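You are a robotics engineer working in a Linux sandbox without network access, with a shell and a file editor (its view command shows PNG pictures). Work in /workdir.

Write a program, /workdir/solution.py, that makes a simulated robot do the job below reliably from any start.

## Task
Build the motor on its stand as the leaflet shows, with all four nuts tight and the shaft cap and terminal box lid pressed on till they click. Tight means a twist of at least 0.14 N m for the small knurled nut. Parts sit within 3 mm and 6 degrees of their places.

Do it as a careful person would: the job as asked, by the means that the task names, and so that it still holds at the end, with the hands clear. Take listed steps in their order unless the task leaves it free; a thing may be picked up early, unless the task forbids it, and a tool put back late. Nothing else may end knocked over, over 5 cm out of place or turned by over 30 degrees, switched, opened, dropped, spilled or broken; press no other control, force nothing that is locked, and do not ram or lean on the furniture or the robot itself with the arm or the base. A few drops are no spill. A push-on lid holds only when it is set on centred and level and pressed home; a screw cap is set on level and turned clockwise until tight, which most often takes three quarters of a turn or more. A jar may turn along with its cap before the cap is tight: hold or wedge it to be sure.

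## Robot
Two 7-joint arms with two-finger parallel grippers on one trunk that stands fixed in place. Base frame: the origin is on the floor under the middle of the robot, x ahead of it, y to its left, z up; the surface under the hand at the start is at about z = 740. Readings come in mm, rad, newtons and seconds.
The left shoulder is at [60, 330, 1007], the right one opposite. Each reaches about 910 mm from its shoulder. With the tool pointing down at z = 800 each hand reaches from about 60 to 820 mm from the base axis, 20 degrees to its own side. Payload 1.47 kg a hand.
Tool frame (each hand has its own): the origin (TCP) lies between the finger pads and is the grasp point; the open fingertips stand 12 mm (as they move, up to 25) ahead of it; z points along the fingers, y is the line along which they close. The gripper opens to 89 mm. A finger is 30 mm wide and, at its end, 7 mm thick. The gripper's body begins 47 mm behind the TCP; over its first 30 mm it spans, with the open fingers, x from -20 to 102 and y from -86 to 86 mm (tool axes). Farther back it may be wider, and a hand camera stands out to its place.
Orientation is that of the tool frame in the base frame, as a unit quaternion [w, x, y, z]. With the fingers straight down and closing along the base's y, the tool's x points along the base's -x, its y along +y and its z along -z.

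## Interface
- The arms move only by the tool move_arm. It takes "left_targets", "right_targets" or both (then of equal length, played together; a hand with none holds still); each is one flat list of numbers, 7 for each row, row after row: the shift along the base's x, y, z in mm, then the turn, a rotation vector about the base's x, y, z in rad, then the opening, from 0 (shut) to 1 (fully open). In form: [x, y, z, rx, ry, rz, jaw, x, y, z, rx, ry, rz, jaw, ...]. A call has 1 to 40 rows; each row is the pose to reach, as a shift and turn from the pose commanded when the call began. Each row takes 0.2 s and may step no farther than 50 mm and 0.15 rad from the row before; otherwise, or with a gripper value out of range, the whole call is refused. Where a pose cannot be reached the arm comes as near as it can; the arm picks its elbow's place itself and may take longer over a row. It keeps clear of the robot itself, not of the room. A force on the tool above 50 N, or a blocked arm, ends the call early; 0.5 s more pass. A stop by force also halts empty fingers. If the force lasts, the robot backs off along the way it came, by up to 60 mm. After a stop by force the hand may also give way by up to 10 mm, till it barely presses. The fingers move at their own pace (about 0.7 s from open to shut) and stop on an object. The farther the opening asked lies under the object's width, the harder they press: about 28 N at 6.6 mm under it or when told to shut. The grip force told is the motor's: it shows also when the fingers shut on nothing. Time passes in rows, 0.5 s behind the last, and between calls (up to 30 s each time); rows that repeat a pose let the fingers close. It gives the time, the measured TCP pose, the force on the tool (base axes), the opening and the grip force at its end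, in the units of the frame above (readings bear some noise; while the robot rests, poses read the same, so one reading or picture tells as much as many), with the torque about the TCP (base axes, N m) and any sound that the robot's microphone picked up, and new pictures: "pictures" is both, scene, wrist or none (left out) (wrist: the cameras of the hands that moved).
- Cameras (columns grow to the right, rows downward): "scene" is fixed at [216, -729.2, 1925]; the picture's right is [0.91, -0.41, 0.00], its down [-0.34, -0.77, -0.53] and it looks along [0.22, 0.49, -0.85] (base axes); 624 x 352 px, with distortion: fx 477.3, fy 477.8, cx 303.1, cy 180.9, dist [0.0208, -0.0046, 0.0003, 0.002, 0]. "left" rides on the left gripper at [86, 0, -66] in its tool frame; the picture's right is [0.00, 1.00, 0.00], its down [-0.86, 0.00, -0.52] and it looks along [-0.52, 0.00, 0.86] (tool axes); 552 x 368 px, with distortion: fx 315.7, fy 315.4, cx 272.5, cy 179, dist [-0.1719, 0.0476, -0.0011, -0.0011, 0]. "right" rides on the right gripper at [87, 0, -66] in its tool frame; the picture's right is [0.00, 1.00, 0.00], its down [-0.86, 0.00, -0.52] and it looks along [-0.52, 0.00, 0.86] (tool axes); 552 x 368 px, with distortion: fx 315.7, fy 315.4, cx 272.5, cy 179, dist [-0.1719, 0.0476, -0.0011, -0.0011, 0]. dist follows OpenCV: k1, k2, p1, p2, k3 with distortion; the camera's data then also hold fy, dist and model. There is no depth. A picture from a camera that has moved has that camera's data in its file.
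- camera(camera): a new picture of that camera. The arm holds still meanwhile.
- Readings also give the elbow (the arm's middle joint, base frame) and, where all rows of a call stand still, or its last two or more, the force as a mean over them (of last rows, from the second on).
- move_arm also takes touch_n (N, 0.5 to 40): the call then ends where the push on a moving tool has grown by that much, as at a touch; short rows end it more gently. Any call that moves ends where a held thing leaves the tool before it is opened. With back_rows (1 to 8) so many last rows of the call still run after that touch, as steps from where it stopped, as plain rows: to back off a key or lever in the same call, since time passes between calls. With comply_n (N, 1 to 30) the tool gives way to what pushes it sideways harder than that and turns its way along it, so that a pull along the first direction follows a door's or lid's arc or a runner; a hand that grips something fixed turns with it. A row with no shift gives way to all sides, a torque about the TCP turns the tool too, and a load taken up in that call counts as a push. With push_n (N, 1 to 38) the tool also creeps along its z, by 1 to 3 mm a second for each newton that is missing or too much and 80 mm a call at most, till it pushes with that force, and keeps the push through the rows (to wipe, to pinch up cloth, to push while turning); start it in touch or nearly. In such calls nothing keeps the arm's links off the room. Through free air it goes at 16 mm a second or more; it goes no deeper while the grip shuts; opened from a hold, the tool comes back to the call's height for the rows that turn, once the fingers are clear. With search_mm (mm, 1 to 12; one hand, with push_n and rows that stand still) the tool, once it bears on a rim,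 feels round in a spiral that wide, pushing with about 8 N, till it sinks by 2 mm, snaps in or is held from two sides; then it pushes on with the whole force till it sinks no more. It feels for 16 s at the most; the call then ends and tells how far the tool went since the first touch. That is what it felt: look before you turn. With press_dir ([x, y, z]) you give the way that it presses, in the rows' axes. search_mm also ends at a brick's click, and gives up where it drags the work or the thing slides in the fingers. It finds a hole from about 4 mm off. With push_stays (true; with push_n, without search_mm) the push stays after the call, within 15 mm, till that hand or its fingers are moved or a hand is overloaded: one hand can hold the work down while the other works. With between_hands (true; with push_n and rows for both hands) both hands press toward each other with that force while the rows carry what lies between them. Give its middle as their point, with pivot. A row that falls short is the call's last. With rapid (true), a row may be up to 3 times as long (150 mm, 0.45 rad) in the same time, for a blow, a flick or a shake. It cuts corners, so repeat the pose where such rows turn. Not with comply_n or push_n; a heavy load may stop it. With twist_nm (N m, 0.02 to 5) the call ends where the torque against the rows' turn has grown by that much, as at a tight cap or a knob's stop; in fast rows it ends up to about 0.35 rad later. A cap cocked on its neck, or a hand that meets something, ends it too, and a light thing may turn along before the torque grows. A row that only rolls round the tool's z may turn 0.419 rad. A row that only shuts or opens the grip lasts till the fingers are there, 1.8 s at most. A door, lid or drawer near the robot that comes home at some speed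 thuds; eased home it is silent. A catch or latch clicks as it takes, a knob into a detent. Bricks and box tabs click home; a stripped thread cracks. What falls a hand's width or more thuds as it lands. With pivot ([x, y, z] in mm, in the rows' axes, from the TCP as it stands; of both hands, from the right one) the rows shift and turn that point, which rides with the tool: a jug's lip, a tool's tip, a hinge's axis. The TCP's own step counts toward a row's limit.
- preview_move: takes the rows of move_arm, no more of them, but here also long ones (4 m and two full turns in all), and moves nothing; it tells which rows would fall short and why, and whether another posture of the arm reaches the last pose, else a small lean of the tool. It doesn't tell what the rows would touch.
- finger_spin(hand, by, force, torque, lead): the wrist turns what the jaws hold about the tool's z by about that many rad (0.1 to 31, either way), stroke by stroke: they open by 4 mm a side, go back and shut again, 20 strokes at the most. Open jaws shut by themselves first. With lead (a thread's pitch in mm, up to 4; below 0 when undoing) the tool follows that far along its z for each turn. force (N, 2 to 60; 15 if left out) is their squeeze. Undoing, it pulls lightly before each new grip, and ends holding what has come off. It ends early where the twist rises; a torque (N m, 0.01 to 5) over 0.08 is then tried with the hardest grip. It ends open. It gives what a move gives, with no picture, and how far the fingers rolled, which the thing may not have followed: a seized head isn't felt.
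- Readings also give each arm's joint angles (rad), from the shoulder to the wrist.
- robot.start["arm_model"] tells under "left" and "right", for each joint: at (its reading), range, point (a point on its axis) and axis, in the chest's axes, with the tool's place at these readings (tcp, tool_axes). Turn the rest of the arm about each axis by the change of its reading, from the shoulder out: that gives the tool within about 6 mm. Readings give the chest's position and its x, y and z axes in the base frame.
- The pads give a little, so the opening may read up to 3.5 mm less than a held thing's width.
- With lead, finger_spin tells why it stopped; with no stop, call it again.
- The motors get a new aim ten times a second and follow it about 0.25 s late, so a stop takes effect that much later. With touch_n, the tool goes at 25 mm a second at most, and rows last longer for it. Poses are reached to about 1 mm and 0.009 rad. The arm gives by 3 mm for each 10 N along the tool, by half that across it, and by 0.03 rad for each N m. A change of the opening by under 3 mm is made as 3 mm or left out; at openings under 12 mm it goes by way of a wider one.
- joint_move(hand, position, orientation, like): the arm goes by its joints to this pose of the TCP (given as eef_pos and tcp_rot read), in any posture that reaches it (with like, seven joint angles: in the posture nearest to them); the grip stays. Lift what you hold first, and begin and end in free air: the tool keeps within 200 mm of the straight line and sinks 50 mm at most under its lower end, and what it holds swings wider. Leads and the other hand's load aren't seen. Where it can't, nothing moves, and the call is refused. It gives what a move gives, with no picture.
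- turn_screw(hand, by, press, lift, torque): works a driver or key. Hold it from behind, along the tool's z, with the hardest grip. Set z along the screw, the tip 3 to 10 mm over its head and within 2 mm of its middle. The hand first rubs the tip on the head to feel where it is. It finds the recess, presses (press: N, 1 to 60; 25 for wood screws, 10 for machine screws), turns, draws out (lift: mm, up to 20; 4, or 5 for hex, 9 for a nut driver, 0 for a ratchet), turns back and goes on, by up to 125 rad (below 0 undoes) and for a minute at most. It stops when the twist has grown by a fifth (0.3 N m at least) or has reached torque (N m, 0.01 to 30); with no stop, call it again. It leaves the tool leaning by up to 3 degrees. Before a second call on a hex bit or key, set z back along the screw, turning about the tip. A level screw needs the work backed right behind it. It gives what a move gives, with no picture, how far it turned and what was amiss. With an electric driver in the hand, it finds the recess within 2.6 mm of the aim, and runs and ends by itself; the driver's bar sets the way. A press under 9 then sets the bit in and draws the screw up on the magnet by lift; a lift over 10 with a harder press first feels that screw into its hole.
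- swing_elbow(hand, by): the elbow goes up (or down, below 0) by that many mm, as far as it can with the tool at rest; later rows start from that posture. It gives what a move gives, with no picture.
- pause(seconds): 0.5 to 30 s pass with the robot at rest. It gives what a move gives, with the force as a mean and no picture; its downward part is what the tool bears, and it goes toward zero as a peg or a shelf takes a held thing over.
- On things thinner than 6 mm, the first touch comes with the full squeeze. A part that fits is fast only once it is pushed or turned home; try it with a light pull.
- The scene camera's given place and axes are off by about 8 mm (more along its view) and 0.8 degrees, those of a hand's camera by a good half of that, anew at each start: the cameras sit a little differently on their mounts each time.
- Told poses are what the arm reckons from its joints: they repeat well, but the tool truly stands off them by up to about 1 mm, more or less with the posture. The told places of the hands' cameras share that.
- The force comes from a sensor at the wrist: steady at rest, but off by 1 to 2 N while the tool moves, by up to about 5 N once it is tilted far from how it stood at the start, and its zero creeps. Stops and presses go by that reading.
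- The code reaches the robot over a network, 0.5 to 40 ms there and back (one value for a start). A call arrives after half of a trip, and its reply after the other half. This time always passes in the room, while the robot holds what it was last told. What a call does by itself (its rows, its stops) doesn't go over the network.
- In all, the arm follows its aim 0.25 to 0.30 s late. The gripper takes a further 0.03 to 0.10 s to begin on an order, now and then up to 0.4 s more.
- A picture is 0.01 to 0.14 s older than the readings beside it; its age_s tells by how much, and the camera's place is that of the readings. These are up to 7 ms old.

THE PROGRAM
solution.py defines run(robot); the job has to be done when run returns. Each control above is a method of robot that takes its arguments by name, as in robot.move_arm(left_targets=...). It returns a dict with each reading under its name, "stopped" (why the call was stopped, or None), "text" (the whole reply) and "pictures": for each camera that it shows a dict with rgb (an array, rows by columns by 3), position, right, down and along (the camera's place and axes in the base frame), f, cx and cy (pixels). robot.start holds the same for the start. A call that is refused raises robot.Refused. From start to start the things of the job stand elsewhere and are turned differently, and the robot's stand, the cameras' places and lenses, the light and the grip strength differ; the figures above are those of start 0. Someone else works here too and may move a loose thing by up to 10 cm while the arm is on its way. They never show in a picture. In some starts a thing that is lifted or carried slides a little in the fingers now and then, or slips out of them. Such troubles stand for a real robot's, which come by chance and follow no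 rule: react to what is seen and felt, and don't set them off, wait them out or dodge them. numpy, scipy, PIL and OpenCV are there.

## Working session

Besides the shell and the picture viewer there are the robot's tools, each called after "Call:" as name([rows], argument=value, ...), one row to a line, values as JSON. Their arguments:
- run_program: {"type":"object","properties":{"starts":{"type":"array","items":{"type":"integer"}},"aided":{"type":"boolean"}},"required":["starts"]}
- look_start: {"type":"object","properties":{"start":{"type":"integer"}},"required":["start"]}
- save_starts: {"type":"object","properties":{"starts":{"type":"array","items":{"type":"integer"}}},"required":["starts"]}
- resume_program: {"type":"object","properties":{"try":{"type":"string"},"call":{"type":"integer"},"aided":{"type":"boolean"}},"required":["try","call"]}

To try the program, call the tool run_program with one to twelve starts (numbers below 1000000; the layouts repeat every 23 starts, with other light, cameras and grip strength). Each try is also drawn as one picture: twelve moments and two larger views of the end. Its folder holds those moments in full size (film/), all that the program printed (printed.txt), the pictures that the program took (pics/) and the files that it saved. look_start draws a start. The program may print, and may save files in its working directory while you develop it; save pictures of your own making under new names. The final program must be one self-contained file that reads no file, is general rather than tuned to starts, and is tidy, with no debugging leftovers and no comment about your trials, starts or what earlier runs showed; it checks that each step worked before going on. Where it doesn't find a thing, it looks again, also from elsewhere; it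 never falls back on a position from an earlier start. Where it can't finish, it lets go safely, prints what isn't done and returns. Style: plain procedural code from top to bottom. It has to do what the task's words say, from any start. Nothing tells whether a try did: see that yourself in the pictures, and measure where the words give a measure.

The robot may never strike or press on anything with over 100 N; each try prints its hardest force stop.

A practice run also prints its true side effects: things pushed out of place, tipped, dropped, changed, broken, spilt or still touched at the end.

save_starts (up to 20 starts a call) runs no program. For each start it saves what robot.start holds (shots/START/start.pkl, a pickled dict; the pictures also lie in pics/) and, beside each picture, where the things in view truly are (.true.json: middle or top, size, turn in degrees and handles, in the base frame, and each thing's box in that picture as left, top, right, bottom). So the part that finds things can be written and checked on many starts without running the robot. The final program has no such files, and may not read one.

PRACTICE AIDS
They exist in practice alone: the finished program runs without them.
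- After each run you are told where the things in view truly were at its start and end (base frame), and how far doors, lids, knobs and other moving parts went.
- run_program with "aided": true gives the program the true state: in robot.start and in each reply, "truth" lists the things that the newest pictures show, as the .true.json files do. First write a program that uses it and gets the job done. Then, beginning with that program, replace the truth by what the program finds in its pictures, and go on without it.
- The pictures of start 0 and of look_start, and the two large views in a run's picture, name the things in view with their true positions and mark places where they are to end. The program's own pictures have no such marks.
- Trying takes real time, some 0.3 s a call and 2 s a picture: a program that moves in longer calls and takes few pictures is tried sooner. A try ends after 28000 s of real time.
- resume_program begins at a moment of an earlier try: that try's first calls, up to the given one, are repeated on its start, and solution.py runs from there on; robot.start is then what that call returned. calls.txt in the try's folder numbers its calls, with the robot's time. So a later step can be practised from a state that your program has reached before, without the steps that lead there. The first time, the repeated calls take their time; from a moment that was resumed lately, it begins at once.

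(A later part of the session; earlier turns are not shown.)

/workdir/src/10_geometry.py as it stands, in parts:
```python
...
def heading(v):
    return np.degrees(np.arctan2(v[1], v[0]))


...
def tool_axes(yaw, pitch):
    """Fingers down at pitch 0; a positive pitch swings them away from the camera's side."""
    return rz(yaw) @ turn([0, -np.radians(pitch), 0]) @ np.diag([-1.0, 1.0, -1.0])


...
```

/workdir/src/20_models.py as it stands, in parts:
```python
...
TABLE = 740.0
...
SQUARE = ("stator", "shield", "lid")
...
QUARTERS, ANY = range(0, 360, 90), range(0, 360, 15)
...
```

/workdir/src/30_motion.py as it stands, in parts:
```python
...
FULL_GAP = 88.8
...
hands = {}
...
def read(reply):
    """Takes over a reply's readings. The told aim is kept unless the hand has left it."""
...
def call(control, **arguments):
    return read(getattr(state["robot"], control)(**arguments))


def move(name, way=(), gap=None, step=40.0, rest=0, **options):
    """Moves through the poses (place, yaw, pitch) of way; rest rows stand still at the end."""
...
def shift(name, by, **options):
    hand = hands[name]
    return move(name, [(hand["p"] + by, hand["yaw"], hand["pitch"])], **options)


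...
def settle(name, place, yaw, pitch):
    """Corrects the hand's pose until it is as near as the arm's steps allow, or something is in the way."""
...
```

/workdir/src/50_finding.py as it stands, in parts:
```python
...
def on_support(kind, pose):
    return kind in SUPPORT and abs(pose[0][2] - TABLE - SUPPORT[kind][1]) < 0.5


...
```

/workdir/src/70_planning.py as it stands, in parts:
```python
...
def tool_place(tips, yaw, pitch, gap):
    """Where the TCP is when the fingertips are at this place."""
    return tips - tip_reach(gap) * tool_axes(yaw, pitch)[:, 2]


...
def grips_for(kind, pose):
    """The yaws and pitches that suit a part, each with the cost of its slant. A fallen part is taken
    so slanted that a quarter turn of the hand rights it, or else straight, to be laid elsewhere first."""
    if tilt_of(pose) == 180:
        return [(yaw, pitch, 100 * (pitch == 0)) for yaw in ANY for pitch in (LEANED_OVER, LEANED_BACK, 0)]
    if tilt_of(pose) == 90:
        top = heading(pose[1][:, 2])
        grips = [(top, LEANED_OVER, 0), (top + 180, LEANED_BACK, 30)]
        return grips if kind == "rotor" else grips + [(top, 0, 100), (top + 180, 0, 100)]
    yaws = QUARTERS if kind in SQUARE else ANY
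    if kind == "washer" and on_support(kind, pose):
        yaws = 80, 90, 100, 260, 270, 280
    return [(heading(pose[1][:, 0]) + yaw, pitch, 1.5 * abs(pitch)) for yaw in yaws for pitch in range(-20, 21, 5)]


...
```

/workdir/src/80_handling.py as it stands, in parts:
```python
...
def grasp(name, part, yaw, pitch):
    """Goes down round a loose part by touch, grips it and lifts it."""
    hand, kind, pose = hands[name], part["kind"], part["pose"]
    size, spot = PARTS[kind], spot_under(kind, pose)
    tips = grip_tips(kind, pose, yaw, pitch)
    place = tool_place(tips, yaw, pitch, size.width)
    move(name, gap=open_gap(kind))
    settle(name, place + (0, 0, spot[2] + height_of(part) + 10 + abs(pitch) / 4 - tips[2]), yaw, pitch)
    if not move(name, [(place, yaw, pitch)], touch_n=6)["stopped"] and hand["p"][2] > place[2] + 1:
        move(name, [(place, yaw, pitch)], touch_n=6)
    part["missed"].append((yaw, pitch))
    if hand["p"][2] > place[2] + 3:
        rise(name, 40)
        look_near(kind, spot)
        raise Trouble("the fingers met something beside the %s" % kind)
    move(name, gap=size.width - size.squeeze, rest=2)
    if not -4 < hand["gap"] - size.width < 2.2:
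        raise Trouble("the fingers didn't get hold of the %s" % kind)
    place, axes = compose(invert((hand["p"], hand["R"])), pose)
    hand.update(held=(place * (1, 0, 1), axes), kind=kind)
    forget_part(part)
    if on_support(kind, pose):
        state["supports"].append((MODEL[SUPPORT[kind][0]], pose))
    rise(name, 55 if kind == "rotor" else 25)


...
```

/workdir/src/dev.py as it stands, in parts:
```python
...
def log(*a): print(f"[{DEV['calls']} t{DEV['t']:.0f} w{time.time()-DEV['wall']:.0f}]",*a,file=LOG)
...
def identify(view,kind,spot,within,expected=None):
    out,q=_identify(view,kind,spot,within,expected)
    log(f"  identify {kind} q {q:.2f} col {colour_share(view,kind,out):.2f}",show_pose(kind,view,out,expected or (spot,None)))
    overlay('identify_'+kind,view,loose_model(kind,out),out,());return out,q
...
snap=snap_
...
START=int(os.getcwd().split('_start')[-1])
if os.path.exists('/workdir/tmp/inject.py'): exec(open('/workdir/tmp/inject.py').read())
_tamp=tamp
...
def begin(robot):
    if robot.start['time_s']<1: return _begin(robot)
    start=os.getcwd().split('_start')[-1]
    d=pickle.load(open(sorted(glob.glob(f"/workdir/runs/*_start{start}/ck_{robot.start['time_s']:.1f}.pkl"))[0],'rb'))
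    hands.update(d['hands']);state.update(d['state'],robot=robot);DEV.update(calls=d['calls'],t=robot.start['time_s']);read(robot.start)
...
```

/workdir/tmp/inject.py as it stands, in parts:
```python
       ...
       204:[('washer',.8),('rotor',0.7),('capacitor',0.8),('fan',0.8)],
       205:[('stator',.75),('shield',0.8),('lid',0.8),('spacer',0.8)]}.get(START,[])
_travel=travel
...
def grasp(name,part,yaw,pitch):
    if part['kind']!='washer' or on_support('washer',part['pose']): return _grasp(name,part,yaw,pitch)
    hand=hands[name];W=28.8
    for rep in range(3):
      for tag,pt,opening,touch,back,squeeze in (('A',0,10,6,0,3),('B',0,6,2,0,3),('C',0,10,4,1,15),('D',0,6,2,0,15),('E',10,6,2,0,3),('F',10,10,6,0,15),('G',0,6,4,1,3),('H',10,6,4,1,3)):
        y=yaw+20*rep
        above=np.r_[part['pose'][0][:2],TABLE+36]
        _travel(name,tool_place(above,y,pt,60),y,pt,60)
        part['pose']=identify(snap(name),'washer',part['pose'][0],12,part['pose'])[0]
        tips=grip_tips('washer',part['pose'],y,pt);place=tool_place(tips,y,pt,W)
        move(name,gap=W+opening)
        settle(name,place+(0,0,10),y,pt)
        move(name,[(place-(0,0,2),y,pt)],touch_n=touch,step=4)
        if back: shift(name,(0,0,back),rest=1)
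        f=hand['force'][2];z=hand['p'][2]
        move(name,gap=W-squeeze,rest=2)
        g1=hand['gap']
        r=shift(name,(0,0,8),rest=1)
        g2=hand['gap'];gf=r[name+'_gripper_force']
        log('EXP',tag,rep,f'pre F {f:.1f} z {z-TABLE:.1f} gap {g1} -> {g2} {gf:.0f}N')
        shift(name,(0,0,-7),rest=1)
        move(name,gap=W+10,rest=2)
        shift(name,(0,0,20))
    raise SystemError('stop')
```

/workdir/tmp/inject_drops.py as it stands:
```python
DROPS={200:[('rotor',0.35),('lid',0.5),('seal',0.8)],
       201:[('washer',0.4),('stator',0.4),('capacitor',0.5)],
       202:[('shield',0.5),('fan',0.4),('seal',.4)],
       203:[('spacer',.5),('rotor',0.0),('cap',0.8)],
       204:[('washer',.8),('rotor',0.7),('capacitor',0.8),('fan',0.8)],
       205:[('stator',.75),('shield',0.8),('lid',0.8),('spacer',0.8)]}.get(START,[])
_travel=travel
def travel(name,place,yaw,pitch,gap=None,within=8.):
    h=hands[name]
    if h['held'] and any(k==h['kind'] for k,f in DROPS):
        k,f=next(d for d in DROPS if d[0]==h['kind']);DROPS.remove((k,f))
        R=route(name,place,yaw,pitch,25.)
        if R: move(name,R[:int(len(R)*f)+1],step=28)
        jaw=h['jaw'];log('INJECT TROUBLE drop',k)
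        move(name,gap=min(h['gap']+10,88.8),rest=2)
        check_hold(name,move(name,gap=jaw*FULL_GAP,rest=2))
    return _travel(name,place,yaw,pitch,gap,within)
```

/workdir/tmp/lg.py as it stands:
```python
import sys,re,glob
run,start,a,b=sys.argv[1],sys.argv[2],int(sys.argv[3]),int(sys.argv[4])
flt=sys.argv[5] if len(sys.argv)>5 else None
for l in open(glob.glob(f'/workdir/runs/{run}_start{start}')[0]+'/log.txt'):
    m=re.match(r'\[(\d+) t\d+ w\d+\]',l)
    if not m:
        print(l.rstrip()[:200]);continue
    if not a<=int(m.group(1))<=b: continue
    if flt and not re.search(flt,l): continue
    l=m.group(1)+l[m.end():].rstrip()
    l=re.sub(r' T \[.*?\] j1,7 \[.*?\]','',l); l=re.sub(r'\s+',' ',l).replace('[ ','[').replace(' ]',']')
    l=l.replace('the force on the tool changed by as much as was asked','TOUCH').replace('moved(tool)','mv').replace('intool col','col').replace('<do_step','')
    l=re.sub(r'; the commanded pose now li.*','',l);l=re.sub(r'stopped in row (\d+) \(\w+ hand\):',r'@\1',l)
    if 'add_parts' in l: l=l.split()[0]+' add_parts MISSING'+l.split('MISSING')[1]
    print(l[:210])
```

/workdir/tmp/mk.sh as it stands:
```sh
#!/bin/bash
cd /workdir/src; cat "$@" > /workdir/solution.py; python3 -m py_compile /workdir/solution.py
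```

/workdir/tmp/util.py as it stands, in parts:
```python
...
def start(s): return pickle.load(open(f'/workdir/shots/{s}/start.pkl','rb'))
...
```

Call:
resume_program(try="022_start201", call=35, aided=true)

```text
start 201: the program ran to its end; ended at 68 s after 0 calls; force stops 0; side effects: none; picture: runs/023_start201/film.png
truly, at the start (base frame, mm): motor flange stand middle [631.0, -29.0, 798.0], turned -91.0 degrees; preload washer middle [447.0, 146.0, 759.0], turned -65.0 degrees; ball bearing middle [513.0, -105.0, 744.0], turned -1.0 degrees; fan motor stator middle [613.0, 156.0, 762.0], turned -40.0 degrees; cage rotor middle [649.0, 288.0, 822.0], turned -117.0 degrees; brass spacer middle [464.0, 233.0, 744.0], turned -163.0 degrees; ball bearing middle [812.0, 185.0, 744.0], turned 39.0 degrees; rear end shield middle [837.0, -332.0, 757.0], turned 93.0 degrees; shaft seal middle [727.0, -260.0, 744.0], turned -15.0 degrees; cooling fan middle [553.0, -301.0, 752.0], turned 20.0 degrees; run capacitor middle [612.0, -193.0, 771.0], turned 120.0 degrees; small knurled nut middle [423.0, -365.0, 750.0], turned 93.0 degrees; small knurled nut middle [516.0, 55.0, 750.0], turned -30.0 degrees; small knurled nut middle [429.0, -51.0, 750.0], turned -59.0 degrees; small knurled nut middle [731.0, -332.0, 750.0], turned 46.0 degrees; shaft cap middle [540.0, -207.0, 747.0], turned -92.0 degrees
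truly, at the end (base frame, mm): motor flange stand middle [631.0, -29.0, 798.0], turned -91.0 degrees; preload washer middle [447.0, 146.0, 759.0], turned -65.0 degrees; ball bearing middle [513.0, -105.0, 744.0], turned -1.0 degrees; fan motor stator middle [613.0, 156.0, 762.0], turned -40.0 degrees; cage rotor middle [649.0, 288.0, 822.0], turned -117.0 degrees; brass spacer middle [464.0, 233.0, 744.0], turned -163.0 degrees; ball bearing middle [812.0, 185.0, 744.0], turned 39.0 degrees; rear end shield middle [837.0, -332.0, 757.0], turned 93.0 degrees; shaft seal middle [727.0, -260.0, 744.0], turned -15.0 degrees; cooling fan middle [553.0, -301.0, 752.0], turned 20.0 degrees; run capacitor middle [612.0, -193.0, 771.0], turned 120.0 degrees; small knurled nut middle [423.0, -365.0, 750.0], turned 93.0 degrees; small knurled nut middle [516.0, 55.0, 750.0], turned -30.0 degrees; small knurled nut middle [429.0, -51.0, 750.0], turned -59.0 degrees; small knurled nut middle [731.0, -332.0, 750.0], turned 46.0 degrees; shaft cap middle [540.0, -207.0, 747.0], turned -92.0 degrees
CRASH rt}/ck_{robot.start['time_s']:.1f}.pkl"))[0],'rb'))
                       ~~~~~~~~~~~~~~~~~~~~~~~~~~~~~~~~~~~~~~~~~~~~~~~~~~~~~~~~~~~~~~~~~~~~~~~~~~~~~~~~~~~~~^^^
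IndexError: list index out of range
```

```bash
cd /workdir; ls runs/022_start201/ck_* | sort -t_ -k3 -n | head -3; sed -n 30,40p runs/022_start201/calls.txt | cut -c1-150; grep -n "=== STEP" runs/022_start201/log.txt | head -3; head -3 runs/023_start201/log.txt
```

```text
runs/022_start201/ck_67.6.pkl
runs/022_start201/ck_286.0.pkl
runs/022_start201/ck_317.3.pkl
30 60.4 s move_arm
31 60.4 s camera
32 65.4 s move_arm
33 65.4 s camera
34 67.6 s move_arm
35 67.7 s camera
36 101.0 s move_arm
37 101.0 s camera
38 103.0 s move_arm
39 104.0 s move_arm
40 105.1 s move_arm
24:[35 t68 w222] === STEP 0 washer
187:[146 t286 w511] === STEP 1 bearing
225:[168 t317 w607] === STEP 2 stator
[0 t0 w74] Traceback (most recent call last):
  File "solution.py", line 1799, in run
    try: _run(Wrap(robot))
```

```bash
cd /workdir/src; python3 - <<'EOF'
s=open('dev.py').read()
s=s.replace("""sorted(glob.glob(f"/workdir/runs/*_start{start}/ck_{robot.start['time_s']:.1f}.pkl"))[0]""","""min(sorted(glob.glob(f"/workdir/runs/*_start{start}/ck_*.pkl")),key=lambda f:abs(float(f.split('ck_')[1][:-4])-robot.start['time_s']))""")
open('dev.py','w').write(s)
EOF
../tmp/mk.sh [0-9]*.py dev.py
```

```text
(no output)
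```

Call:
resume_program(try="022_start201", call=35, aided=true)

```text
start 201: the program ran to its end; ended at 381 s after 286 calls; force stops 1, the hardest at 50 N; side effects: none; picture: runs/024_start201/film.png
truly, at the start (base frame, mm): motor flange stand middle [631.0, -29.0, 798.0], turned -91.0 degrees; preload washer middle [447.0, 146.0, 759.0], turned -65.0 degrees; ball bearing middle [513.0, -105.0, 744.0], turned -1.0 degrees; fan motor stator middle [613.0, 156.0, 762.0], turned -40.0 degrees; cage rotor middle [649.0, 288.0, 822.0], turned -117.0 degrees; brass spacer middle [464.0, 233.0, 744.0], turned -163.0 degrees; ball bearing middle [812.0, 185.0, 744.0], turned 39.0 degrees; rear end shield middle [837.0, -332.0, 757.0], turned 93.0 degrees; shaft seal middle [727.0, -260.0, 744.0], turned -15.0 degrees; cooling fan middle [553.0, -301.0, 752.0], turned 20.0 degrees; run capacitor middle [612.0, -193.0, 771.0], turned 120.0 degrees; small knurled nut middle [423.0, -365.0, 750.0], turned 93.0 degrees; small knurled nut middle [516.0, 55.0, 750.0], turned -30.0 degrees; small knurled nut middle [429.0, -51.0, 750.0], turned -59.0 degrees; small knurled nut middle [731.0, -332.0, 750.0], turned 46.0 degrees; shaft cap middle [540.0, -207.0, 747.0], turned -92.0 degrees
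truly, at the end (base frame, mm): motor flange stand middle [631.0, -29.0, 798.0], turned -91.0 degrees; preload washer middle [484.0, 23.0, 741.0], turned -85.0 degrees; fan motor stator middle [613.0, 156.0, 762.0], turned -40.0 degrees; cage rotor middle [649.0, 288.0, 822.0], turned -117.0 degrees; brass spacer middle [464.0, 233.0, 744.0], turned -163.0 degrees; ball bearing middle [812.0, 185.0, 744.0], turned 39.0 degrees; rear end shield middle [837.0, -332.0, 757.0], turned 93.0 degrees; shaft seal middle [727.0, -260.0, 744.0], turned -15.0 degrees; cooling fan middle [553.0, -301.0, 752.0], turned 20.0 degrees; run capacitor middle [612.0, -193.0, 771.0], turned 120.0 degrees; small knurled nut middle [423.0, -365.0, 750.0], turned 93.0 degrees; small knurled nut middle [516.0, 55.0, 750.0], turned -30.0 degrees; small knurled nut middle [429.0, -51.0, 750.0], turned -59.0 degrees; small knurled nut middle [731.0, -332.0, 750.0], turned 46.0 degrees; shaft cap middle [540.0, -207.0, 747.0], turned -92.0 degrees; terminal box lid middle [803.0, 65.0, 748.0], turned -127.0 degrees
```

```bash
cd /workdir; grep -E "EXP|TROUBLE|Trace" runs/024_start201/log.txt | cut -c1-150
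```

```text
[44 t81 w23] INJECT TROUBLE drop washer
[46 t84 w26] !! set_in TROUBLE the washer slipped out of the fingers
[66 t115 w66] EXP A 0 pre F 0.9 z 24.0 gap 25.7 -> 25.7 0N
[76 t125 w80] EXP B 0 pre F 0.8 z 24.4 gap 26.1 -> 25.7 0N
[87 t136 w93] EXP C 0 pre F 0.5 z 24.9 gap 13.9 -> 13.9 0N
[97 t146 w106] EXP D 0 pre F 0.8 z 24.9 gap 13.5 -> 13.9 0N
[110 t159 w124] EXP E 0 pre F 0.5 z 26.9 gap 27.1 -> 27.1 27N
[120 t169 w138] EXP F 0 pre F 5.0 z 26.2 gap 27.7 -> 27.1 28N
[132 t181 w152] EXP G 0 pre F 0.6 z 25.4 gap 26.4 -> 26.4 0N
[144 t193 w168] EXP H 0 pre F 0.2 z 27.7 gap 26.7 -> 25.1 0N
[155 t207 w184] EXP A 1 pre F 1.5 z 24.4 gap 25.7 -> 25.1 0N
[165 t217 w198] EXP B 1 pre F 1.2 z 25.0 gap 25.7 -> 25.1 0N
[177 t230 w212] EXP C 1 pre F 0.7 z 25.2 gap 13.5 -> 13.5 0N
[188 t240 w225] EXP D 1 pre F 1.4 z 24.6 gap 13.9 -> 13.9 0N
[198 t250 w236] EXP E 1 pre F 1.2 z 26.8 gap 26.7 -> 26.1 0N
[209 t261 w250] EXP F 1 pre F 1.1 z 26.4 gap 13.9 -> 13.9 0N
[220 t273 w261] EXP G 1 pre F 0.6 z 25.9 gap 26.1 -> 26.1 0N
[231 t284 w274] EXP H 1 pre F 0.1 z 28.2 gap 26.1 -> 26.1 0N
[241 t296 w286] EXP A 2 pre F 5.4 z 24.0 gap 26.1 -> 25.7 0N
[251 t306 w299] EXP B 2 pre F 1.4 z 24.8 gap 25.7 -> 25.7 0N
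[262 t317 w313] EXP C 2 pre F 0.6 z 25.3 gap 13.5 -> 13.5 0N
[272 t327 w325] EXP D 2 pre F 1.0 z 24.4 gap 13.5 -> 13.5 0N
[283 t338 w339] EXP E 2 pre F 0.8 z 26.9 gap 26.1 -> 25.7 0N
[293 t348 w350] EXP F 2 pre F 1.2 z 25.9 gap 13.5 -> 13.5 0N
[304 t364 w368] EXP G 2 pre F 0.7 z 25.9 gap 25.7 -> 25.7 0N
[318 t378 w385] EXP H 2 pre F 0.4 z 27.9 gap 25.7 -> 25.7 0N
```

```bash
cd /workdir; python3 tmp/lg.py 024 201 56 123 | grep -v settle | cut -c1-170; grep -n "force" runs/024_start201/log.txt | grep -v "as was asked" | cut -c1-300 | head
```

```text
56 identify washer q 0.69 col 1.00 mv [0.5 -2.5 0.1] z 0.0 lean 0.0 yaw 0.0 at [479.4 27.3] TRUE-est [0.6 0.7] z 0 tilt 0 yaw -77.0
56 ** look_near
56 ** follow_up
56 ** plan_grasp washer [479.4 27.3 740.] -> left 30 0 True
57 L travel<travel 12 p [479.2 27.6 794.8] tip 34.1 yaw 30/0 gap 60.4 0N F [-0.2 -0.5 0.2]
58 identify washer q 0.51 col 1.00 mv [-0.6 -0.5 -0.] z 0.0 lean 0.0 yaw 0.0 at [480.1 27.2] TRUE-est [-0.1 0.8] z 0 tilt 0 yaw -77.0
58 ** approach
59 L travel<grasp 2 p [479. 27.6 797.1] tip 36.4 yaw 30/0 gap 60.4 0N F [-0.2 -0.5 -0.1]
60 identify washer q 0.54 col 1.00 mv [0. 0. -0.] z 0.0 lean 0.0 yaw 0.0 at [480.1 27.2] TRUE-est [-0.1 0.8] z 0 tilt 0 yaw -77.0
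61 L grasp<bring 1 p [479. 27.6 797.1] tip 33.0 yaw 30/0 gap 38.3 0N F [-0.1 -0.3 -0.1]
64 L grasp<bring 3 p [480.1 27.2 764.1] tip 0.0 yaw 30/0 gap 38.3 0N F [-0.2 -0.5 0.9] @3 TOUCH
65 L grasp<bring 2 p [480.6 26.9 766.8] tip 1.9 yaw 30/0 gap 25.7 1N F [-1.2 0.3 4.7]
66 L grasp<bring 2 p [479.8 27.4 772.6] tip 7.7 yaw 30/0 gap 25.7 0N F [-0.3 -0.6 0.3]
66 EXP A 0 pre F 0.9 z 24.0 gap 25.7 -> 25.7 0N
67 L grasp<bring 2 p [480.5 26.8 766.8] tip 1.9 yaw 30/0 gap 25.7 1N F [-1.5 0.2 4.]
68 L grasp<bring 2 p [480.2 27.1 765.4] tip 1.4 yaw 30/0 gap 38.9 0N F [-0.2 -0.4 0.4]
69 L grasp<bring 1 p [479.6 27.4 785.5] tip 21.5 yaw 30/0 gap 38.9 0N F [-0.1 -0.5 0.1]
70 L travel<grasp 2 p [479.9 27. 796.4] tip 35.5 yaw 30/0 gap 59.7 0N F [-0.3 -0.5 0.1]
71 identify washer q 0.55 col 1.00 mv [0.2 -1. 0.] z 0.0 lean 0.0 yaw 0.0 at [480.4 26.3] TRUE-est [-0.4 0.7] z 0 tilt 0 yaw -78.0
72 L grasp<bring 1 p [479.9 27. 796.4] tip 32.0 yaw 30/0 gap 34.6 0N F [-0.4 -0.5 0.1]
74 L grasp<bring 3 p [479.9 26. 764.6] tip 0.2 yaw 30/0 gap 34.6 0N F [-0.1 -0.6 0.8] @3 TOUCH
75 L grasp<bring 2 p [480.5 26. 766.8] tip 1.9 yaw 30/0 gap 26.1 1N F [-0.9 0.3 4.2]
76 L grasp<bring 2 p [479.8 26.4 772.4] tip 7.5 yaw 30/0 gap 25.7 0N F [-0.3 -0.5 0.3]
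76 EXP B 0 pre F 0.8 z 24.4 gap 26.1 -> 25.7 0N
77 L grasp<bring 2 p [480.4 26.2 766.9] tip 2.0 yaw 30/0 gap 26.1 0N F [-1. -0.1 3.]
78 L grasp<bring 2 p [480.4 26. 765.8] tip 1.8 yaw 30/0 gap 38.9 0N F [-0.1 -0.3 0.5]
79 L grasp<bring 1 p [479.6 26.7 785.6] tip 21.6 yaw 30/0 gap 38.9 0N F [-0.3 -0.2 0.2]
80 L travel<grasp 2 p [479.7 25.1 796.7] tip 35.9 yaw 30/0 gap 60.1 0N F [-0.3 -0.4 0.4]
81 identify washer q 0.59 col 1.00 mv [-0.2 -0.3 0.] z 0.0 lean 0.0 yaw 0.0 at [480.7 26.1] TRUE-est [-0.7 0.9] z 0 tilt 0 yaw -78.0
82 L grasp<bring 1 p [479.7 25.1 796.6] tip 32.6 yaw 30/0 gap 38.9 0N F [-0.2 -0.4 0.5]
84 L grasp<bring 4 p [480.7 25.9 764.3] tip 0.3 yaw 30/0 gap 38.9 0N F [0. -0.4 0.9] @4 TOUCH
85 L grasp<bring 2 p [480.8 26. 765.2] tip 1.2 yaw 30/0 gap 38.9 0N F [-0.2 -0.3 0.5]
86 L grasp<bring 2 p [481.5 25.7 767.3] tip 2.3 yaw 30/0 gap 13.9 0N F [-0.3 0. 4.2]
87 L grasp<bring 2 p [480.4 25.6 773.2] tip 8.2 yaw 30/0 gap 13.9 0N F [-0.1 -0.2 0.2]
87 EXP C 0 pre F 0.5 z 24.9 gap 13.9 -> 13.9 0N
88 L grasp<bring 2 p [480.7 26. 767.2] tip 2.2 yaw 30/0 gap 13.9 0N F [-1. 0.1 2.7]
89 L grasp<bring 2 p [480.8 26. 766.4] tip 2.4 yaw 30/0 gap 38.9 0N F [-0.1 -0.3 0.6]
90 L grasp<bring 1 p [480.4 26.5 786.4] tip 22.4 yaw 30/0 gap 38.9 0N F [-0.2 -0.2 0.4]
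91 L travel<grasp 2 p [480.7 26.1 797.3] tip 36.5 yaw 30/0 gap 60.1 0N F [-0.4 -0.2 0.4]
92 identify washer q 0.59 col 1.00 mv [-0.3 -0.3 0.] z 0.0 lean 0.0 yaw 0.0 at [481.1 26.] TRUE-est [-1.1 1.] z 0 tilt 0 yaw -78.0
93 L grasp<bring 1 p [480.7 26. 797.2] tip 32.8 yaw 30/0 gap 34.6 0N F [-0.4 -0.4 0.4]
95 L grasp<bring 3 p [480.9 25.9 764.8] tip 0.4 yaw 30/0 gap 34.6 0N F [-0.4 -0.3 0.8] @3 TOUCH
96 L grasp<bring 2 p [482. 25.5 767.4] tip 2.4 yaw 30/0 gap 13.5 0N F [-0.5 0.2 5.6]
97 L grasp<bring 2 p [480.9 26.2 772.5] tip 7.5 yaw 30/0 gap 13.9 0N F [-0.2 -0.3 0.5]
97 EXP D 0 pre F 0.8 z 24.9 gap 13.5 -> 13.9 0N
98 L grasp<bring 2 p [481.1 25.7 767.1] tip 2.1 yaw 30/0 gap 13.9 0N F [-1.8 0.8 4.7]
99 L grasp<bring 2 p [481.1 25.7 767.1] tip 3.1 yaw 30/0 gap 38.9 0N F [-0.2 -0.3 0.4]
100 L grasp<bring 1 p [480.7 26.3 785.7] tip 21.7 yaw 30/0 gap 38.9 0N F [-0.3 -0.2 0.3]
101 L travel<grasp 3 p [477.5 23.4 797.] tip 36.2 yaw 30/10 gap 60.1 0N F [-0.4 -0.3 0.3]
102 identify washer q 0.59 col 1.00 mv [-0. -2.1 0.] z 0.0 lean 0.0 yaw 0.0 at [482.2 24.2] TRUE-est [-0.2 0.8] z 0 tilt 0 yaw -79.0
103 L grasp<bring 1 p [477.5 23.3 796.9] tip 32.5 yaw 30/10 gap 34.6 0N F [-0.3 -0.1 0.3]
108 L grasp<bring 4 p [485.5 26.8 766.9] tip 2.5 yaw 30/10 gap 34.6 0N F [-0.3 -0.2 0.5] @4 TOUCH
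109 L grasp<bring 2 p [485.7 26.9 767.4] tip 2.6 yaw 30/10 gap 27.1 27N F [-0.4 0.5 2.7]
110 L grasp<bring 2 p [485.4 27.2 774.3] tip 9.5 yaw 30/10 gap 27.1 27N F [0.1 -0.3 -0.1]
110 EXP E 0 pre F 0.5 z 26.9 gap 27.1 -> 27.1 27N
111 L grasp<bring 2 p [485.1 27.2 767.8] tip 3.0 yaw 30/10 gap 27.1 27N F [0. -0.2 0.5]
112 L grasp<bring 2 p [485.1 27.2 767.7] tip 3.7 yaw 30/10 gap 38.9 0N F [-0.2 -0.1 0.4]
113 L grasp<bring 1 p [485. 27.6 787.5] tip 23.5 yaw 30/10 gap 38.9 0N F [-0.1 0.1 -0.2]
114 L travel<grasp 2 p [478.4 22.3 796.8] tip 36.0 yaw 30/10 gap 60.1 0N F [0.1 -0.8 0.1]
115 identify washer q 0.58 col 1.00 mv [-0.2 0.8 0.] z 0.0 lean 0.0 yaw 0.0 at [482. 25.] TRUE-est [-1. -0.] z 0 tilt 0 yaw -79.0
116 L grasp<bring 1 p [478.1 22. 796.5] tip 32.5 yaw 30/10 gap 39.3 0N F [0. -0.2 0.2]
118 L grasp<bring 3 p [485. 26.6 766.2] tip 2.2 yaw 30/10 gap 39.3 0N F [-1.3 1. 5.]
119 L grasp<bring 2 p [485.6 26.1 767.3] tip 2.5 yaw 30/10 gap 27.7 28N F [-1.5 0.5 6.2]
120 L grasp<bring 2 p [485.2 27.3 771.8] tip 7.0 yaw 30/10 gap 27.1 28N F [-0.1 0.1 0.1]
120 EXP F 0 pre F 5.0 z 26.2 gap 27.7 -> 27.1 28N
121 L grasp<bring 2 p [484.6 27.5 767.3] tip 2.5 yaw 30/10 gap 27.7 27N F [-0.1 -0.1 0.7] stops so far: 1, the hardest at 50 N | @2 the force on the tool passed its limit
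122 L grasp<bring 2 p [484.5 27.6 767.3] tip 3.3 yaw 30/10 gap 39.3 0N F [-0.1 -0.1 0.4] stops so far: 1, the hardest at 50 N
123 L grasp<bring 1 p [484.2 27.7 787.] tip 23.0 yaw 30/10 gap 39.3 0N F [-0.4 -0.2 -0.1] stops so far: 1, the hardest at 50 N
103:[121 t170 w139] L grasp<bring 2 p [484.6  27.5 767.3] tip 2.5 yaw 30/10 gap 27.7 27N F [-0.1 -0.1  0.7] T [0.01, -0.03, 0.01] j1,7 [ 0.7 -1.8] stops so far: 1, the hardest at 50 N | stopped in row 2 (left hand): the force on the tool passed its limit at 50 N (the readings are from after the stop
```

```bash
cd /workdir; python3 - <<'EOF'
s=open('tmp/inject.py').read()
s=s.replace("(('A',0,10,6,0,3),('B',0,6,2,0,3),('C',0,10,4,1,15),('D',0,6,2,0,15),('E',10,6,2,0,3),('F',10,10,6,0,15),('G',0,6,4,1,3),('H',10,6,4,1,3))",
"(('A',0,8,20,0,3),('B',10,8,12,0,3),('C',20,8,6,0,3),('D',20,8,15,0,15),('E',-10,8,6,0,3),('F',-25,8,6,0,3),('G',0,8,6,0,1.5),('H',10,8,20,0,15))")
s=s.replace("place-(0,0,2),y,pt)],touch_n=touch","place-(0,0,3+.7*touch),y,pt)],touch_n=touch").replace("shift(name,(0,0,-7),rest=1)","shift(name,(0,0,-9),touch_n=3)").replace("r=shift(name,(0,0,8),rest=1)","r=shift(name,(0,0,12),rest=1)")
open('tmp/inject.py','w').write(s)
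EOF
```

```text
(no output)
```

Call:
resume_program(try="022_start201", call=35, aided=true)

```text
start 201: the program ran to its end; ended at 390 s after 276 calls; force stops 0; side effects: none; picture: runs/025_start201/film.png
truly, at the start (base frame, mm): motor flange stand middle [631.0, -29.0, 798.0], turned -91.0 degrees; preload washer middle [447.0, 146.0, 759.0], turned -65.0 degrees; ball bearing middle [513.0, -105.0, 744.0], turned -1.0 degrees; fan motor stator middle [613.0, 156.0, 762.0], turned -40.0 degrees; cage rotor middle [649.0, 288.0, 822.0], turned -117.0 degrees; brass spacer middle [464.0, 233.0, 744.0], turned -163.0 degrees; ball bearing middle [812.0, 185.0, 744.0], turned 39.0 degrees; rear end shield middle [837.0, -332.0, 757.0], turned 93.0 degrees; shaft seal middle [727.0, -260.0, 744.0], turned -15.0 degrees; cooling fan middle [553.0, -301.0, 752.0], turned 20.0 degrees; run capacitor middle [612.0, -193.0, 771.0], turned 120.0 degrees; small knurled nut middle [423.0, -365.0, 750.0], turned 93.0 degrees; small knurled nut middle [516.0, 55.0, 750.0], turned -30.0 degrees; small knurled nut middle [429.0, -51.0, 750.0], turned -59.0 degrees; small knurled nut middle [731.0, -332.0, 750.0], turned 46.0 degrees; shaft cap middle [540.0, -207.0, 747.0], turned -92.0 degrees
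truly, at the end (base frame, mm): motor flange stand middle [631.0, -29.0, 798.0], turned -91.0 degrees; preload washer middle [484.0, 42.0, 741.0], turned -60.0 degrees; fan motor stator middle [613.0, 156.0, 762.0], turned -40.0 degrees; cage rotor middle [649.0, 288.0, 822.0], turned -117.0 degrees; brass spacer middle [464.0, 233.0, 744.0], turned -163.0 degrees; ball bearing middle [812.0, 185.0, 744.0], turned 39.0 degrees; rear end shield middle [837.0, -332.0, 757.0], turned 93.0 degrees; shaft seal middle [727.0, -260.0, 744.0], turned -15.0 degrees; cooling fan middle [553.0, -301.0, 752.0], turned 20.0 degrees; run capacitor middle [612.0, -193.0, 771.0], turned 120.0 degrees; small knurled nut middle [423.0, -365.0, 750.0], turned 93.0 degrees; small knurled nut middle [516.0, 55.0, 750.0], turned -30.0 degrees; small knurled nut middle [429.0, -51.0, 750.0], turned -59.0 degrees; small knurled nut middle [731.0, -332.0, 750.0], turned 46.0 degrees; shaft cap middle [540.0, -207.0, 747.0], turned -92.0 degrees; terminal box lid middle [803.0, 65.0, 748.0], turned -127.0 degrees
```

```bash
cd /workdir; grep -E "EXP|TROUBLE|Trace" runs/025_start201/log.txt | cut -c1-150
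```

```text
[44 t81 w20] INJECT TROUBLE drop washer
[46 t84 w22] !! set_in TROUBLE the washer slipped out of the fingers
[65 t112 w56] EXP A 0 pre F 2.2 z 24.2 gap 26.4 -> 26.4 0N
[76 t124 w70] EXP B 0 pre F 1.7 z 26.7 gap 26.1 -> 25.7 0N
[89 t137 w84] EXP C 0 pre F 0.5 z 28.3 gap 26.4 -> 25.7 0N
[99 t147 w95] EXP D 0 pre F 0.9 z 28.1 gap 13.5 -> 13.5 0N
[109 t160 w109] EXP E 0 pre F 0.4 z 26.4 gap 25.1 -> 25.1 0N
[119 t172 w123] EXP F 0 pre F 1.5 z 28.4 gap 25.7 -> 25.7 0N
[131 t186 w137] EXP G 0 pre F 1.1 z 24.6 gap 27.7 -> 27.1 0N
[141 t197 w152] EXP H 0 pre F 1.5 z 26.5 gap 13.2 -> 13.5 0N
[152 t211 w167] EXP A 1 pre F 0.7 z 24.2 gap 26.4 -> 26.4 0N
[162 t222 w183] EXP B 1 pre F 3.0 z 26.9 gap 25.7 -> 25.1 0N
[174 t234 w196] EXP C 1 pre F 1.1 z 28.0 gap 26.7 -> 26.4 0N
[185 t245 w210] EXP D 1 pre F 1.6 z 28.3 gap 13.9 -> 14.5 0N
[195 t258 w224] EXP E 1 pre F 1.0 z 26.6 gap 26.4 -> 26.4 0N
[206 t271 w238] EXP F 1 pre F 1.7 z 28.6 gap 26.4 -> 26.4 0N
[216 t283 w251] EXP G 1 pre F 1.3 z 24.5 gap 27.7 -> 27.1 0N
[227 t294 w265] EXP H 1 pre F 2.9 z 26.4 gap 13.9 -> 13.9 0N
[237 t307 w281] EXP A 2 pre F 3.5 z 24.4 gap 26.4 -> 26.1 0N
[247 t317 w293] EXP B 2 pre F 2.3 z 26.5 gap 27.1 -> 26.4 0N
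[257 t328 w304] EXP C 2 pre F 0.9 z 27.9 gap 26.4 -> 26.1 0N
[267 t338 w317] EXP D 2 pre F 2.1 z 28.2 gap 13.2 -> 13.5 0N
[277 t351 w331] EXP E 2 pre F 1.7 z 26.8 gap 26.4 -> 25.1 0N
[287 t363 w347] EXP F 2 pre F 1.8 z 28.7 gap 26.1 -> 25.7 0N
[298 t376 w362] EXP G 2 pre F 1.5 z 25.0 gap 26.7 -> 26.7 0N
[308 t387 w376] EXP H 2 pre F 2.1 z 26.4 gap 13.9 -> 13.9 0N
```

```bash
cd /workdir; cp tmp/inject_drops.py tmp/inject.py; cat >> tmp/inject.py <<'EOF'

_grasp=grasp
def grasp(name,part,yaw,pitch):
    if part['kind']!='washer' or on_support('washer',part['pose']): return _grasp(name,part,yaw,pitch)
    hand=hands[name];W=28.8
    for rep in range(3):
      for tag,pt,off,push,squeeze in (('A',0,0,10,3),('B',0,0,25,3),('C',0,0,25,15),('D',8,13,10,3),('E',8,13,0,3),('F',20,13,10,3),('G',8,6,20,3),('H',8,6,12,15)):
        y=yaw+20*rep
        above=np.r_[part['pose'][0][:2],TABLE+36]
        _travel(name,tool_place(above,y,pt,60),y,pt,60)
        part['pose']=identify(snap(name),'washer',part['pose'][0],12,part['pose'])[0]
        ax=tool_axes(y,pt)
        tips=part['pose'][0]+ax[:,0]*np.sign(ax[2,0])*off*(1,1,0)+(0,0,15*abs(ax[2,0])-1.5)
        place=tool_place(tips,y,pt,W)
        move(name,gap=W+8)
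        settle(name,place+(0,0,10),y,pt)
        move(name,[(place-(0,0,5),y,pt)],touch_n=5,step=4)
        opt=dict(push_n=push,press_dir=[0,0,-1]) if push else {}
        if push: move(name,rest=5,**opt)
        f=hand['force'][2];z=hand['p'][2]
        if push:
            j=hand['jaw'];hand['jaw']=(W-squeeze)/FULL_GAP
            call('move_arm',**{name+'_targets':([0.]*6+[j])*5+([0.]*6+[hand['jaw']])*3},**opt)
        else: move(name,gap=W-squeeze,rest=2)
        g1=hand['gap'];f2=hand['force'][2]
        r=shift(name,(0,0,12),rest=1)
        g2=hand['gap'];gf=r[name+'_gripper_force']
        log('EXP',tag,rep,f'pre F {f:.1f} {f2:.1f} z {z-TABLE:.1f} gap {g1} -> {g2} {gf:.0f}N')
        shift(name,(0,0,-9),touch_n=3)
        move(name,gap=W+10,rest=2)
        shift(name,(0,0,20))
    raise SystemError('stop')
EOF
```

```text
(no output)
```

Call:
resume_program(try="022_start201", call=35, aided=true)

```text
start 201: the program ran to its end; ended at 445 s after 300 calls; force stops 1, the hardest at 50 N; side effects: none; picture: runs/026_start201/film.png
truly, at the start (base frame, mm): motor flange stand middle [631.0, -29.0, 798.0], turned -91.0 degrees; preload washer middle [447.0, 146.0, 759.0], turned -65.0 degrees; ball bearing middle [513.0, -105.0, 744.0], turned -1.0 degrees; fan motor stator middle [613.0, 156.0, 762.0], turned -40.0 degrees; cage rotor middle [649.0, 288.0, 822.0], turned -117.0 degrees; brass spacer middle [464.0, 233.0, 744.0], turned -163.0 degrees; ball bearing middle [812.0, 185.0, 744.0], turned 39.0 degrees; rear end shield middle [837.0, -332.0, 757.0], turned 93.0 degrees; shaft seal middle [727.0, -260.0, 744.0], turned -15.0 degrees; cooling fan middle [553.0, -301.0, 752.0], turned 20.0 degrees; run capacitor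 middle [612.0, -193.0, 771.0], turned 120.0 degrees; small knurled nut middle [423.0, -365.0, 750.0], turned 93.0 degrees; small knurled nut middle [516.0, 55.0, 750.0], turned -30.0 degrees; small knurled nut middle [429.0, -51.0, 750.0], turned -59.0 degrees; small knurled nut middle [731.0, -332.0, 750.0], turned 46.0 degrees; shaft cap middle [540.0, -207.0, 747.0], turned -92.0 degrees
truly, at the end (base frame, mm): motor flange stand middle [631.0, -29.0, 798.0], turned -91.0 degrees; preload washer middle [507.0, 11.0, 741.0], turned -58.0 degrees; ball bearing middle [513.0, -105.0, 744.0], turned -1.0 degrees; fan motor stator middle [613.0, 156.0, 762.0], turned -40.0 degrees; cage rotor middle [649.0, 288.0, 822.0], turned -117.0 degrees; brass spacer middle [464.0, 233.0, 744.0], turned -163.0 degrees; ball bearing middle [812.0, 185.0, 744.0], turned 39.0 degrees; rear end shield middle [837.0, -332.0, 757.0], turned 93.0 degrees; shaft seal middle [727.0, -260.0, 744.0], turned -15.0 degrees; cooling fan middle [553.0, -301.0, 752.0], turned 20.0 degrees; run capacitor middle [612.0, -193.0, 771.0], turned 120.0 degrees; small knurled nut middle [423.0, -365.0, 750.0], turned 93.0 degrees; small knurled nut middle [516.0, 55.0, 750.0], turned -30.0 degrees; small knurled nut middle [429.0, -51.0, 750.0], turned -59.0 degrees; small knurled nut middle [731.0, -332.0, 750.0], turned 46.0 degrees; shaft cap middle [540.0, -207.0, 747.0], turned -92.0 degrees
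```

```bash
cd /workdir; grep -E "EXP|TROUBLE|Trace|REFUSED" runs/026_start201/log.txt | cut -c1-150
```

```text
[44 t81 w20] INJECT TROUBLE drop washer
[46 t84 w22] !! set_in TROUBLE the washer slipped out of the fingers
[67 t116 w65] EXP A 0 pre F 10.6 10.5 z 24.4 gap 29.0 -> 29.0 18N
[81 t131 w83] EXP B 0 pre F 20.2 1.2 z 23.3 gap 36.0 -> 26.1 0N
[93 t145 w100] EXP C 0 pre F 25.0 2.4 z 24.6 gap 11.9 -> 11.9 0N
[104 t159 w117] EXP D 0 pre F 7.5 9.5 z 25.6 gap 24.1 -> 25.7 0N
[114 t169 w128] EXP E 0 pre F 1.0 2.3 z 26.3 gap 25.7 -> 25.7 0N
[125 t184 w147] EXP F 0 pre F 9.8 9.4 z 27.6 gap 28.1 -> 25.7 0N
[136 t200 w168] EXP G 0 pre F 19.5 19.6 z 26.0 gap 27.7 -> 27.7 18N
[147 t213 w185] EXP H 0 pre F 11.9 22.3 z 25.7 gap 14.5 -> 13.2 0N
[160 t231 w205] EXP A 1 pre F 9.3 9.0 z 24.2 gap 26.1 -> 25.7 0N
[172 t246 w219] EXP B 1 pre F 23.9 4.1 z 24.1 gap 22.1 -> 26.1 0N
[185 t259 w238] EXP C 1 pre F 25.4 4.0 z 24.0 gap 37.0 -> 13.2 0N
[196 t272 w255] EXP D 1 pre F 9.8 8.2 z 25.9 gap 27.7 -> 27.7 18N
[206 t283 w268] EXP E 1 pre F 1.5 2.6 z 26.4 gap 27.7 -> 27.7 17N
[217 t298 w289] EXP F 1 pre F 10.7 9.6 z 27.9 gap 27.7 -> 27.7 16N
[228 t314 w308] EXP G 1 pre F 18.8 20.7 z 26.4 gap 27.7 -> 27.7 17N
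[241 t328 w326] EXP H 1 pre F 12.0 1.3 z 25.8 gap 13.5 -> 13.9 0N
[253 t345 w347] EXP A 2 pre F 7.0 9.8 z 24.1 gap 22.4 -> 25.7 0N
[264 t358 w360] EXP B 2 pre F 24.4 4.0 z 24.4 gap 26.7 -> 26.4 0N
[275 t371 w371] EXP C 2 pre F 24.6 0.6 z 24.0 gap 13.5 -> 13.5 0N
[286 t385 w385] EXP D 2 pre F 10.1 1.7 z 25.7 gap 25.7 -> 25.7 0N
[297 t396 w395] EXP E 2 pre F 1.3 2.5 z 26.7 gap 25.7 -> 25.7 0N
[309 t412 w410] EXP F 2 pre F 9.0 2.3 z 27.5 gap 26.1 -> 26.1 0N
[320 t427 w424] EXP G 2 pre F 17.7 19.8 z 25.6 gap 26.4 -> 26.1 1N
[332 t442 w439] EXP H 2 pre F 10.6 2.1 z 25.7 gap 13.9 -> 13.5 0N
```

```bash
cd /workdir; cp tmp/inject_drops.py tmp/inject.py; python3 - <<'EOF'
import re
s=open('tmp/inject.py').read()
a=s.index('DROPS=');b=s.index('.get(START,[])')
s=s[:a]+"""DROPS={211:[('washer',0.4),('seal',0.5),('lid',0.5)],
       212:[('fan',0.4),('nut',0.5),('capacitor',0.5)],
       213:[('bearing',0.5),('seal',.7),('cap',.5)],
       214:[('nut',.7),('lid',0.3),('capacitor',0.7)]}"""+s[b:]
open('tmp/inject.py','w').write(s)
s=open('src/80_handling.py').read()
s=s.replace("""    move(name, gap=size.width - size.squeeze, rest=2)
    if not -4 < hand["gap"] - size.width < 2.2:
""","""    if kind == "washer" and not on_support(kind, pose):
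        move(name, rest=5, push_n=16)
        reply = move(name, gap=size.width - 3, rest=5, push_n=16)
    else:
        reply = move(name, gap=size.width - size.squeeze, rest=2)
    if not -4 < hand["gap"] - size.width < 2.2 or reply[name + "_gripper_force"] < 1.5:
""")
open('src/80_handling.py','w').write(s)
s=open('src/70_planning.py').read()
s=s.replace("""    yaws = QUARTERS if kind in SQUARE else ANY
    if kind == "washer" and on_support(kind, pose):
        yaws = 80, 90, 100, 260, 270, 280
    return [(heading(pose[1][:, 0]) + yaw, pitch, 1.5 * abs(pitch)) for yaw in yaws for pitch in range(-20, 21, 5)]
""","""    yaws, pitches = QUARTERS if kind in SQUARE else ANY, range(-20, 21, 5)
    if kind == "washer":
        yaws, pitches = ((80, 90, 100, 260, 270, 280), pitches) if on_support(kind, pose) else (ANY, (-8, 8))
    return [(heading(pose[1][:, 0]) + yaw, pitch, 1.5 * abs(pitch)) for yaw in yaws for pitch in pitches]
""")
open('src/70_planning.py','w').write(s)
EOF
cd src; ../tmp/mk.sh [0-9]*.py dev.py; cat ../tmp/sumlog.py
```

```text
import sys,re,glob
for d in sorted(glob.glob(f'/workdir/runs/{sys.argv[1]}_start*')):
    out=[];seen=set()
    for l in open(d+'/log.txt'):
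        c=re.match(r'\[(\d+)',l);c=c.group(1) if c else ''
        if '=== STEP' in l: out.append('|'+l.split()[-1][:4])
        elif 'TROUBLE' in l:
            t=l.split('TROUBLE')[1].strip().replace('the ','').replace(' in fingers','').replace("hand didn't get to where it was sent","short");out.append(f'[{c} {t}]')
        elif '** find_in_place' in l and ' False fast' in l: out.append(f'({c} unseated)')
        elif 'look_at' in l and 'STEP' not in l and out and out[-1]!='L': out.append('L')
        elif '** start_thread False' in l: out.append(f'({c} nothread)')
        elif 'unwind' in l and 'begin' not in l: out.append('U')
        elif 'plan_grasp' in l and l.strip().endswith('False'): out.append('relay')
        elif 'Traceback' in l or 'REFUSED' in l: out.append('CRASH '+l[:80])
        elif ' END ' in l: out.append(l.strip())
        if 'heard' in l and 'snap' not in l: out.append(f"<{c} {l.split('heard')[1].strip()[:20]}>")
    print(d.split('start')[-1],' '.join(out))
```

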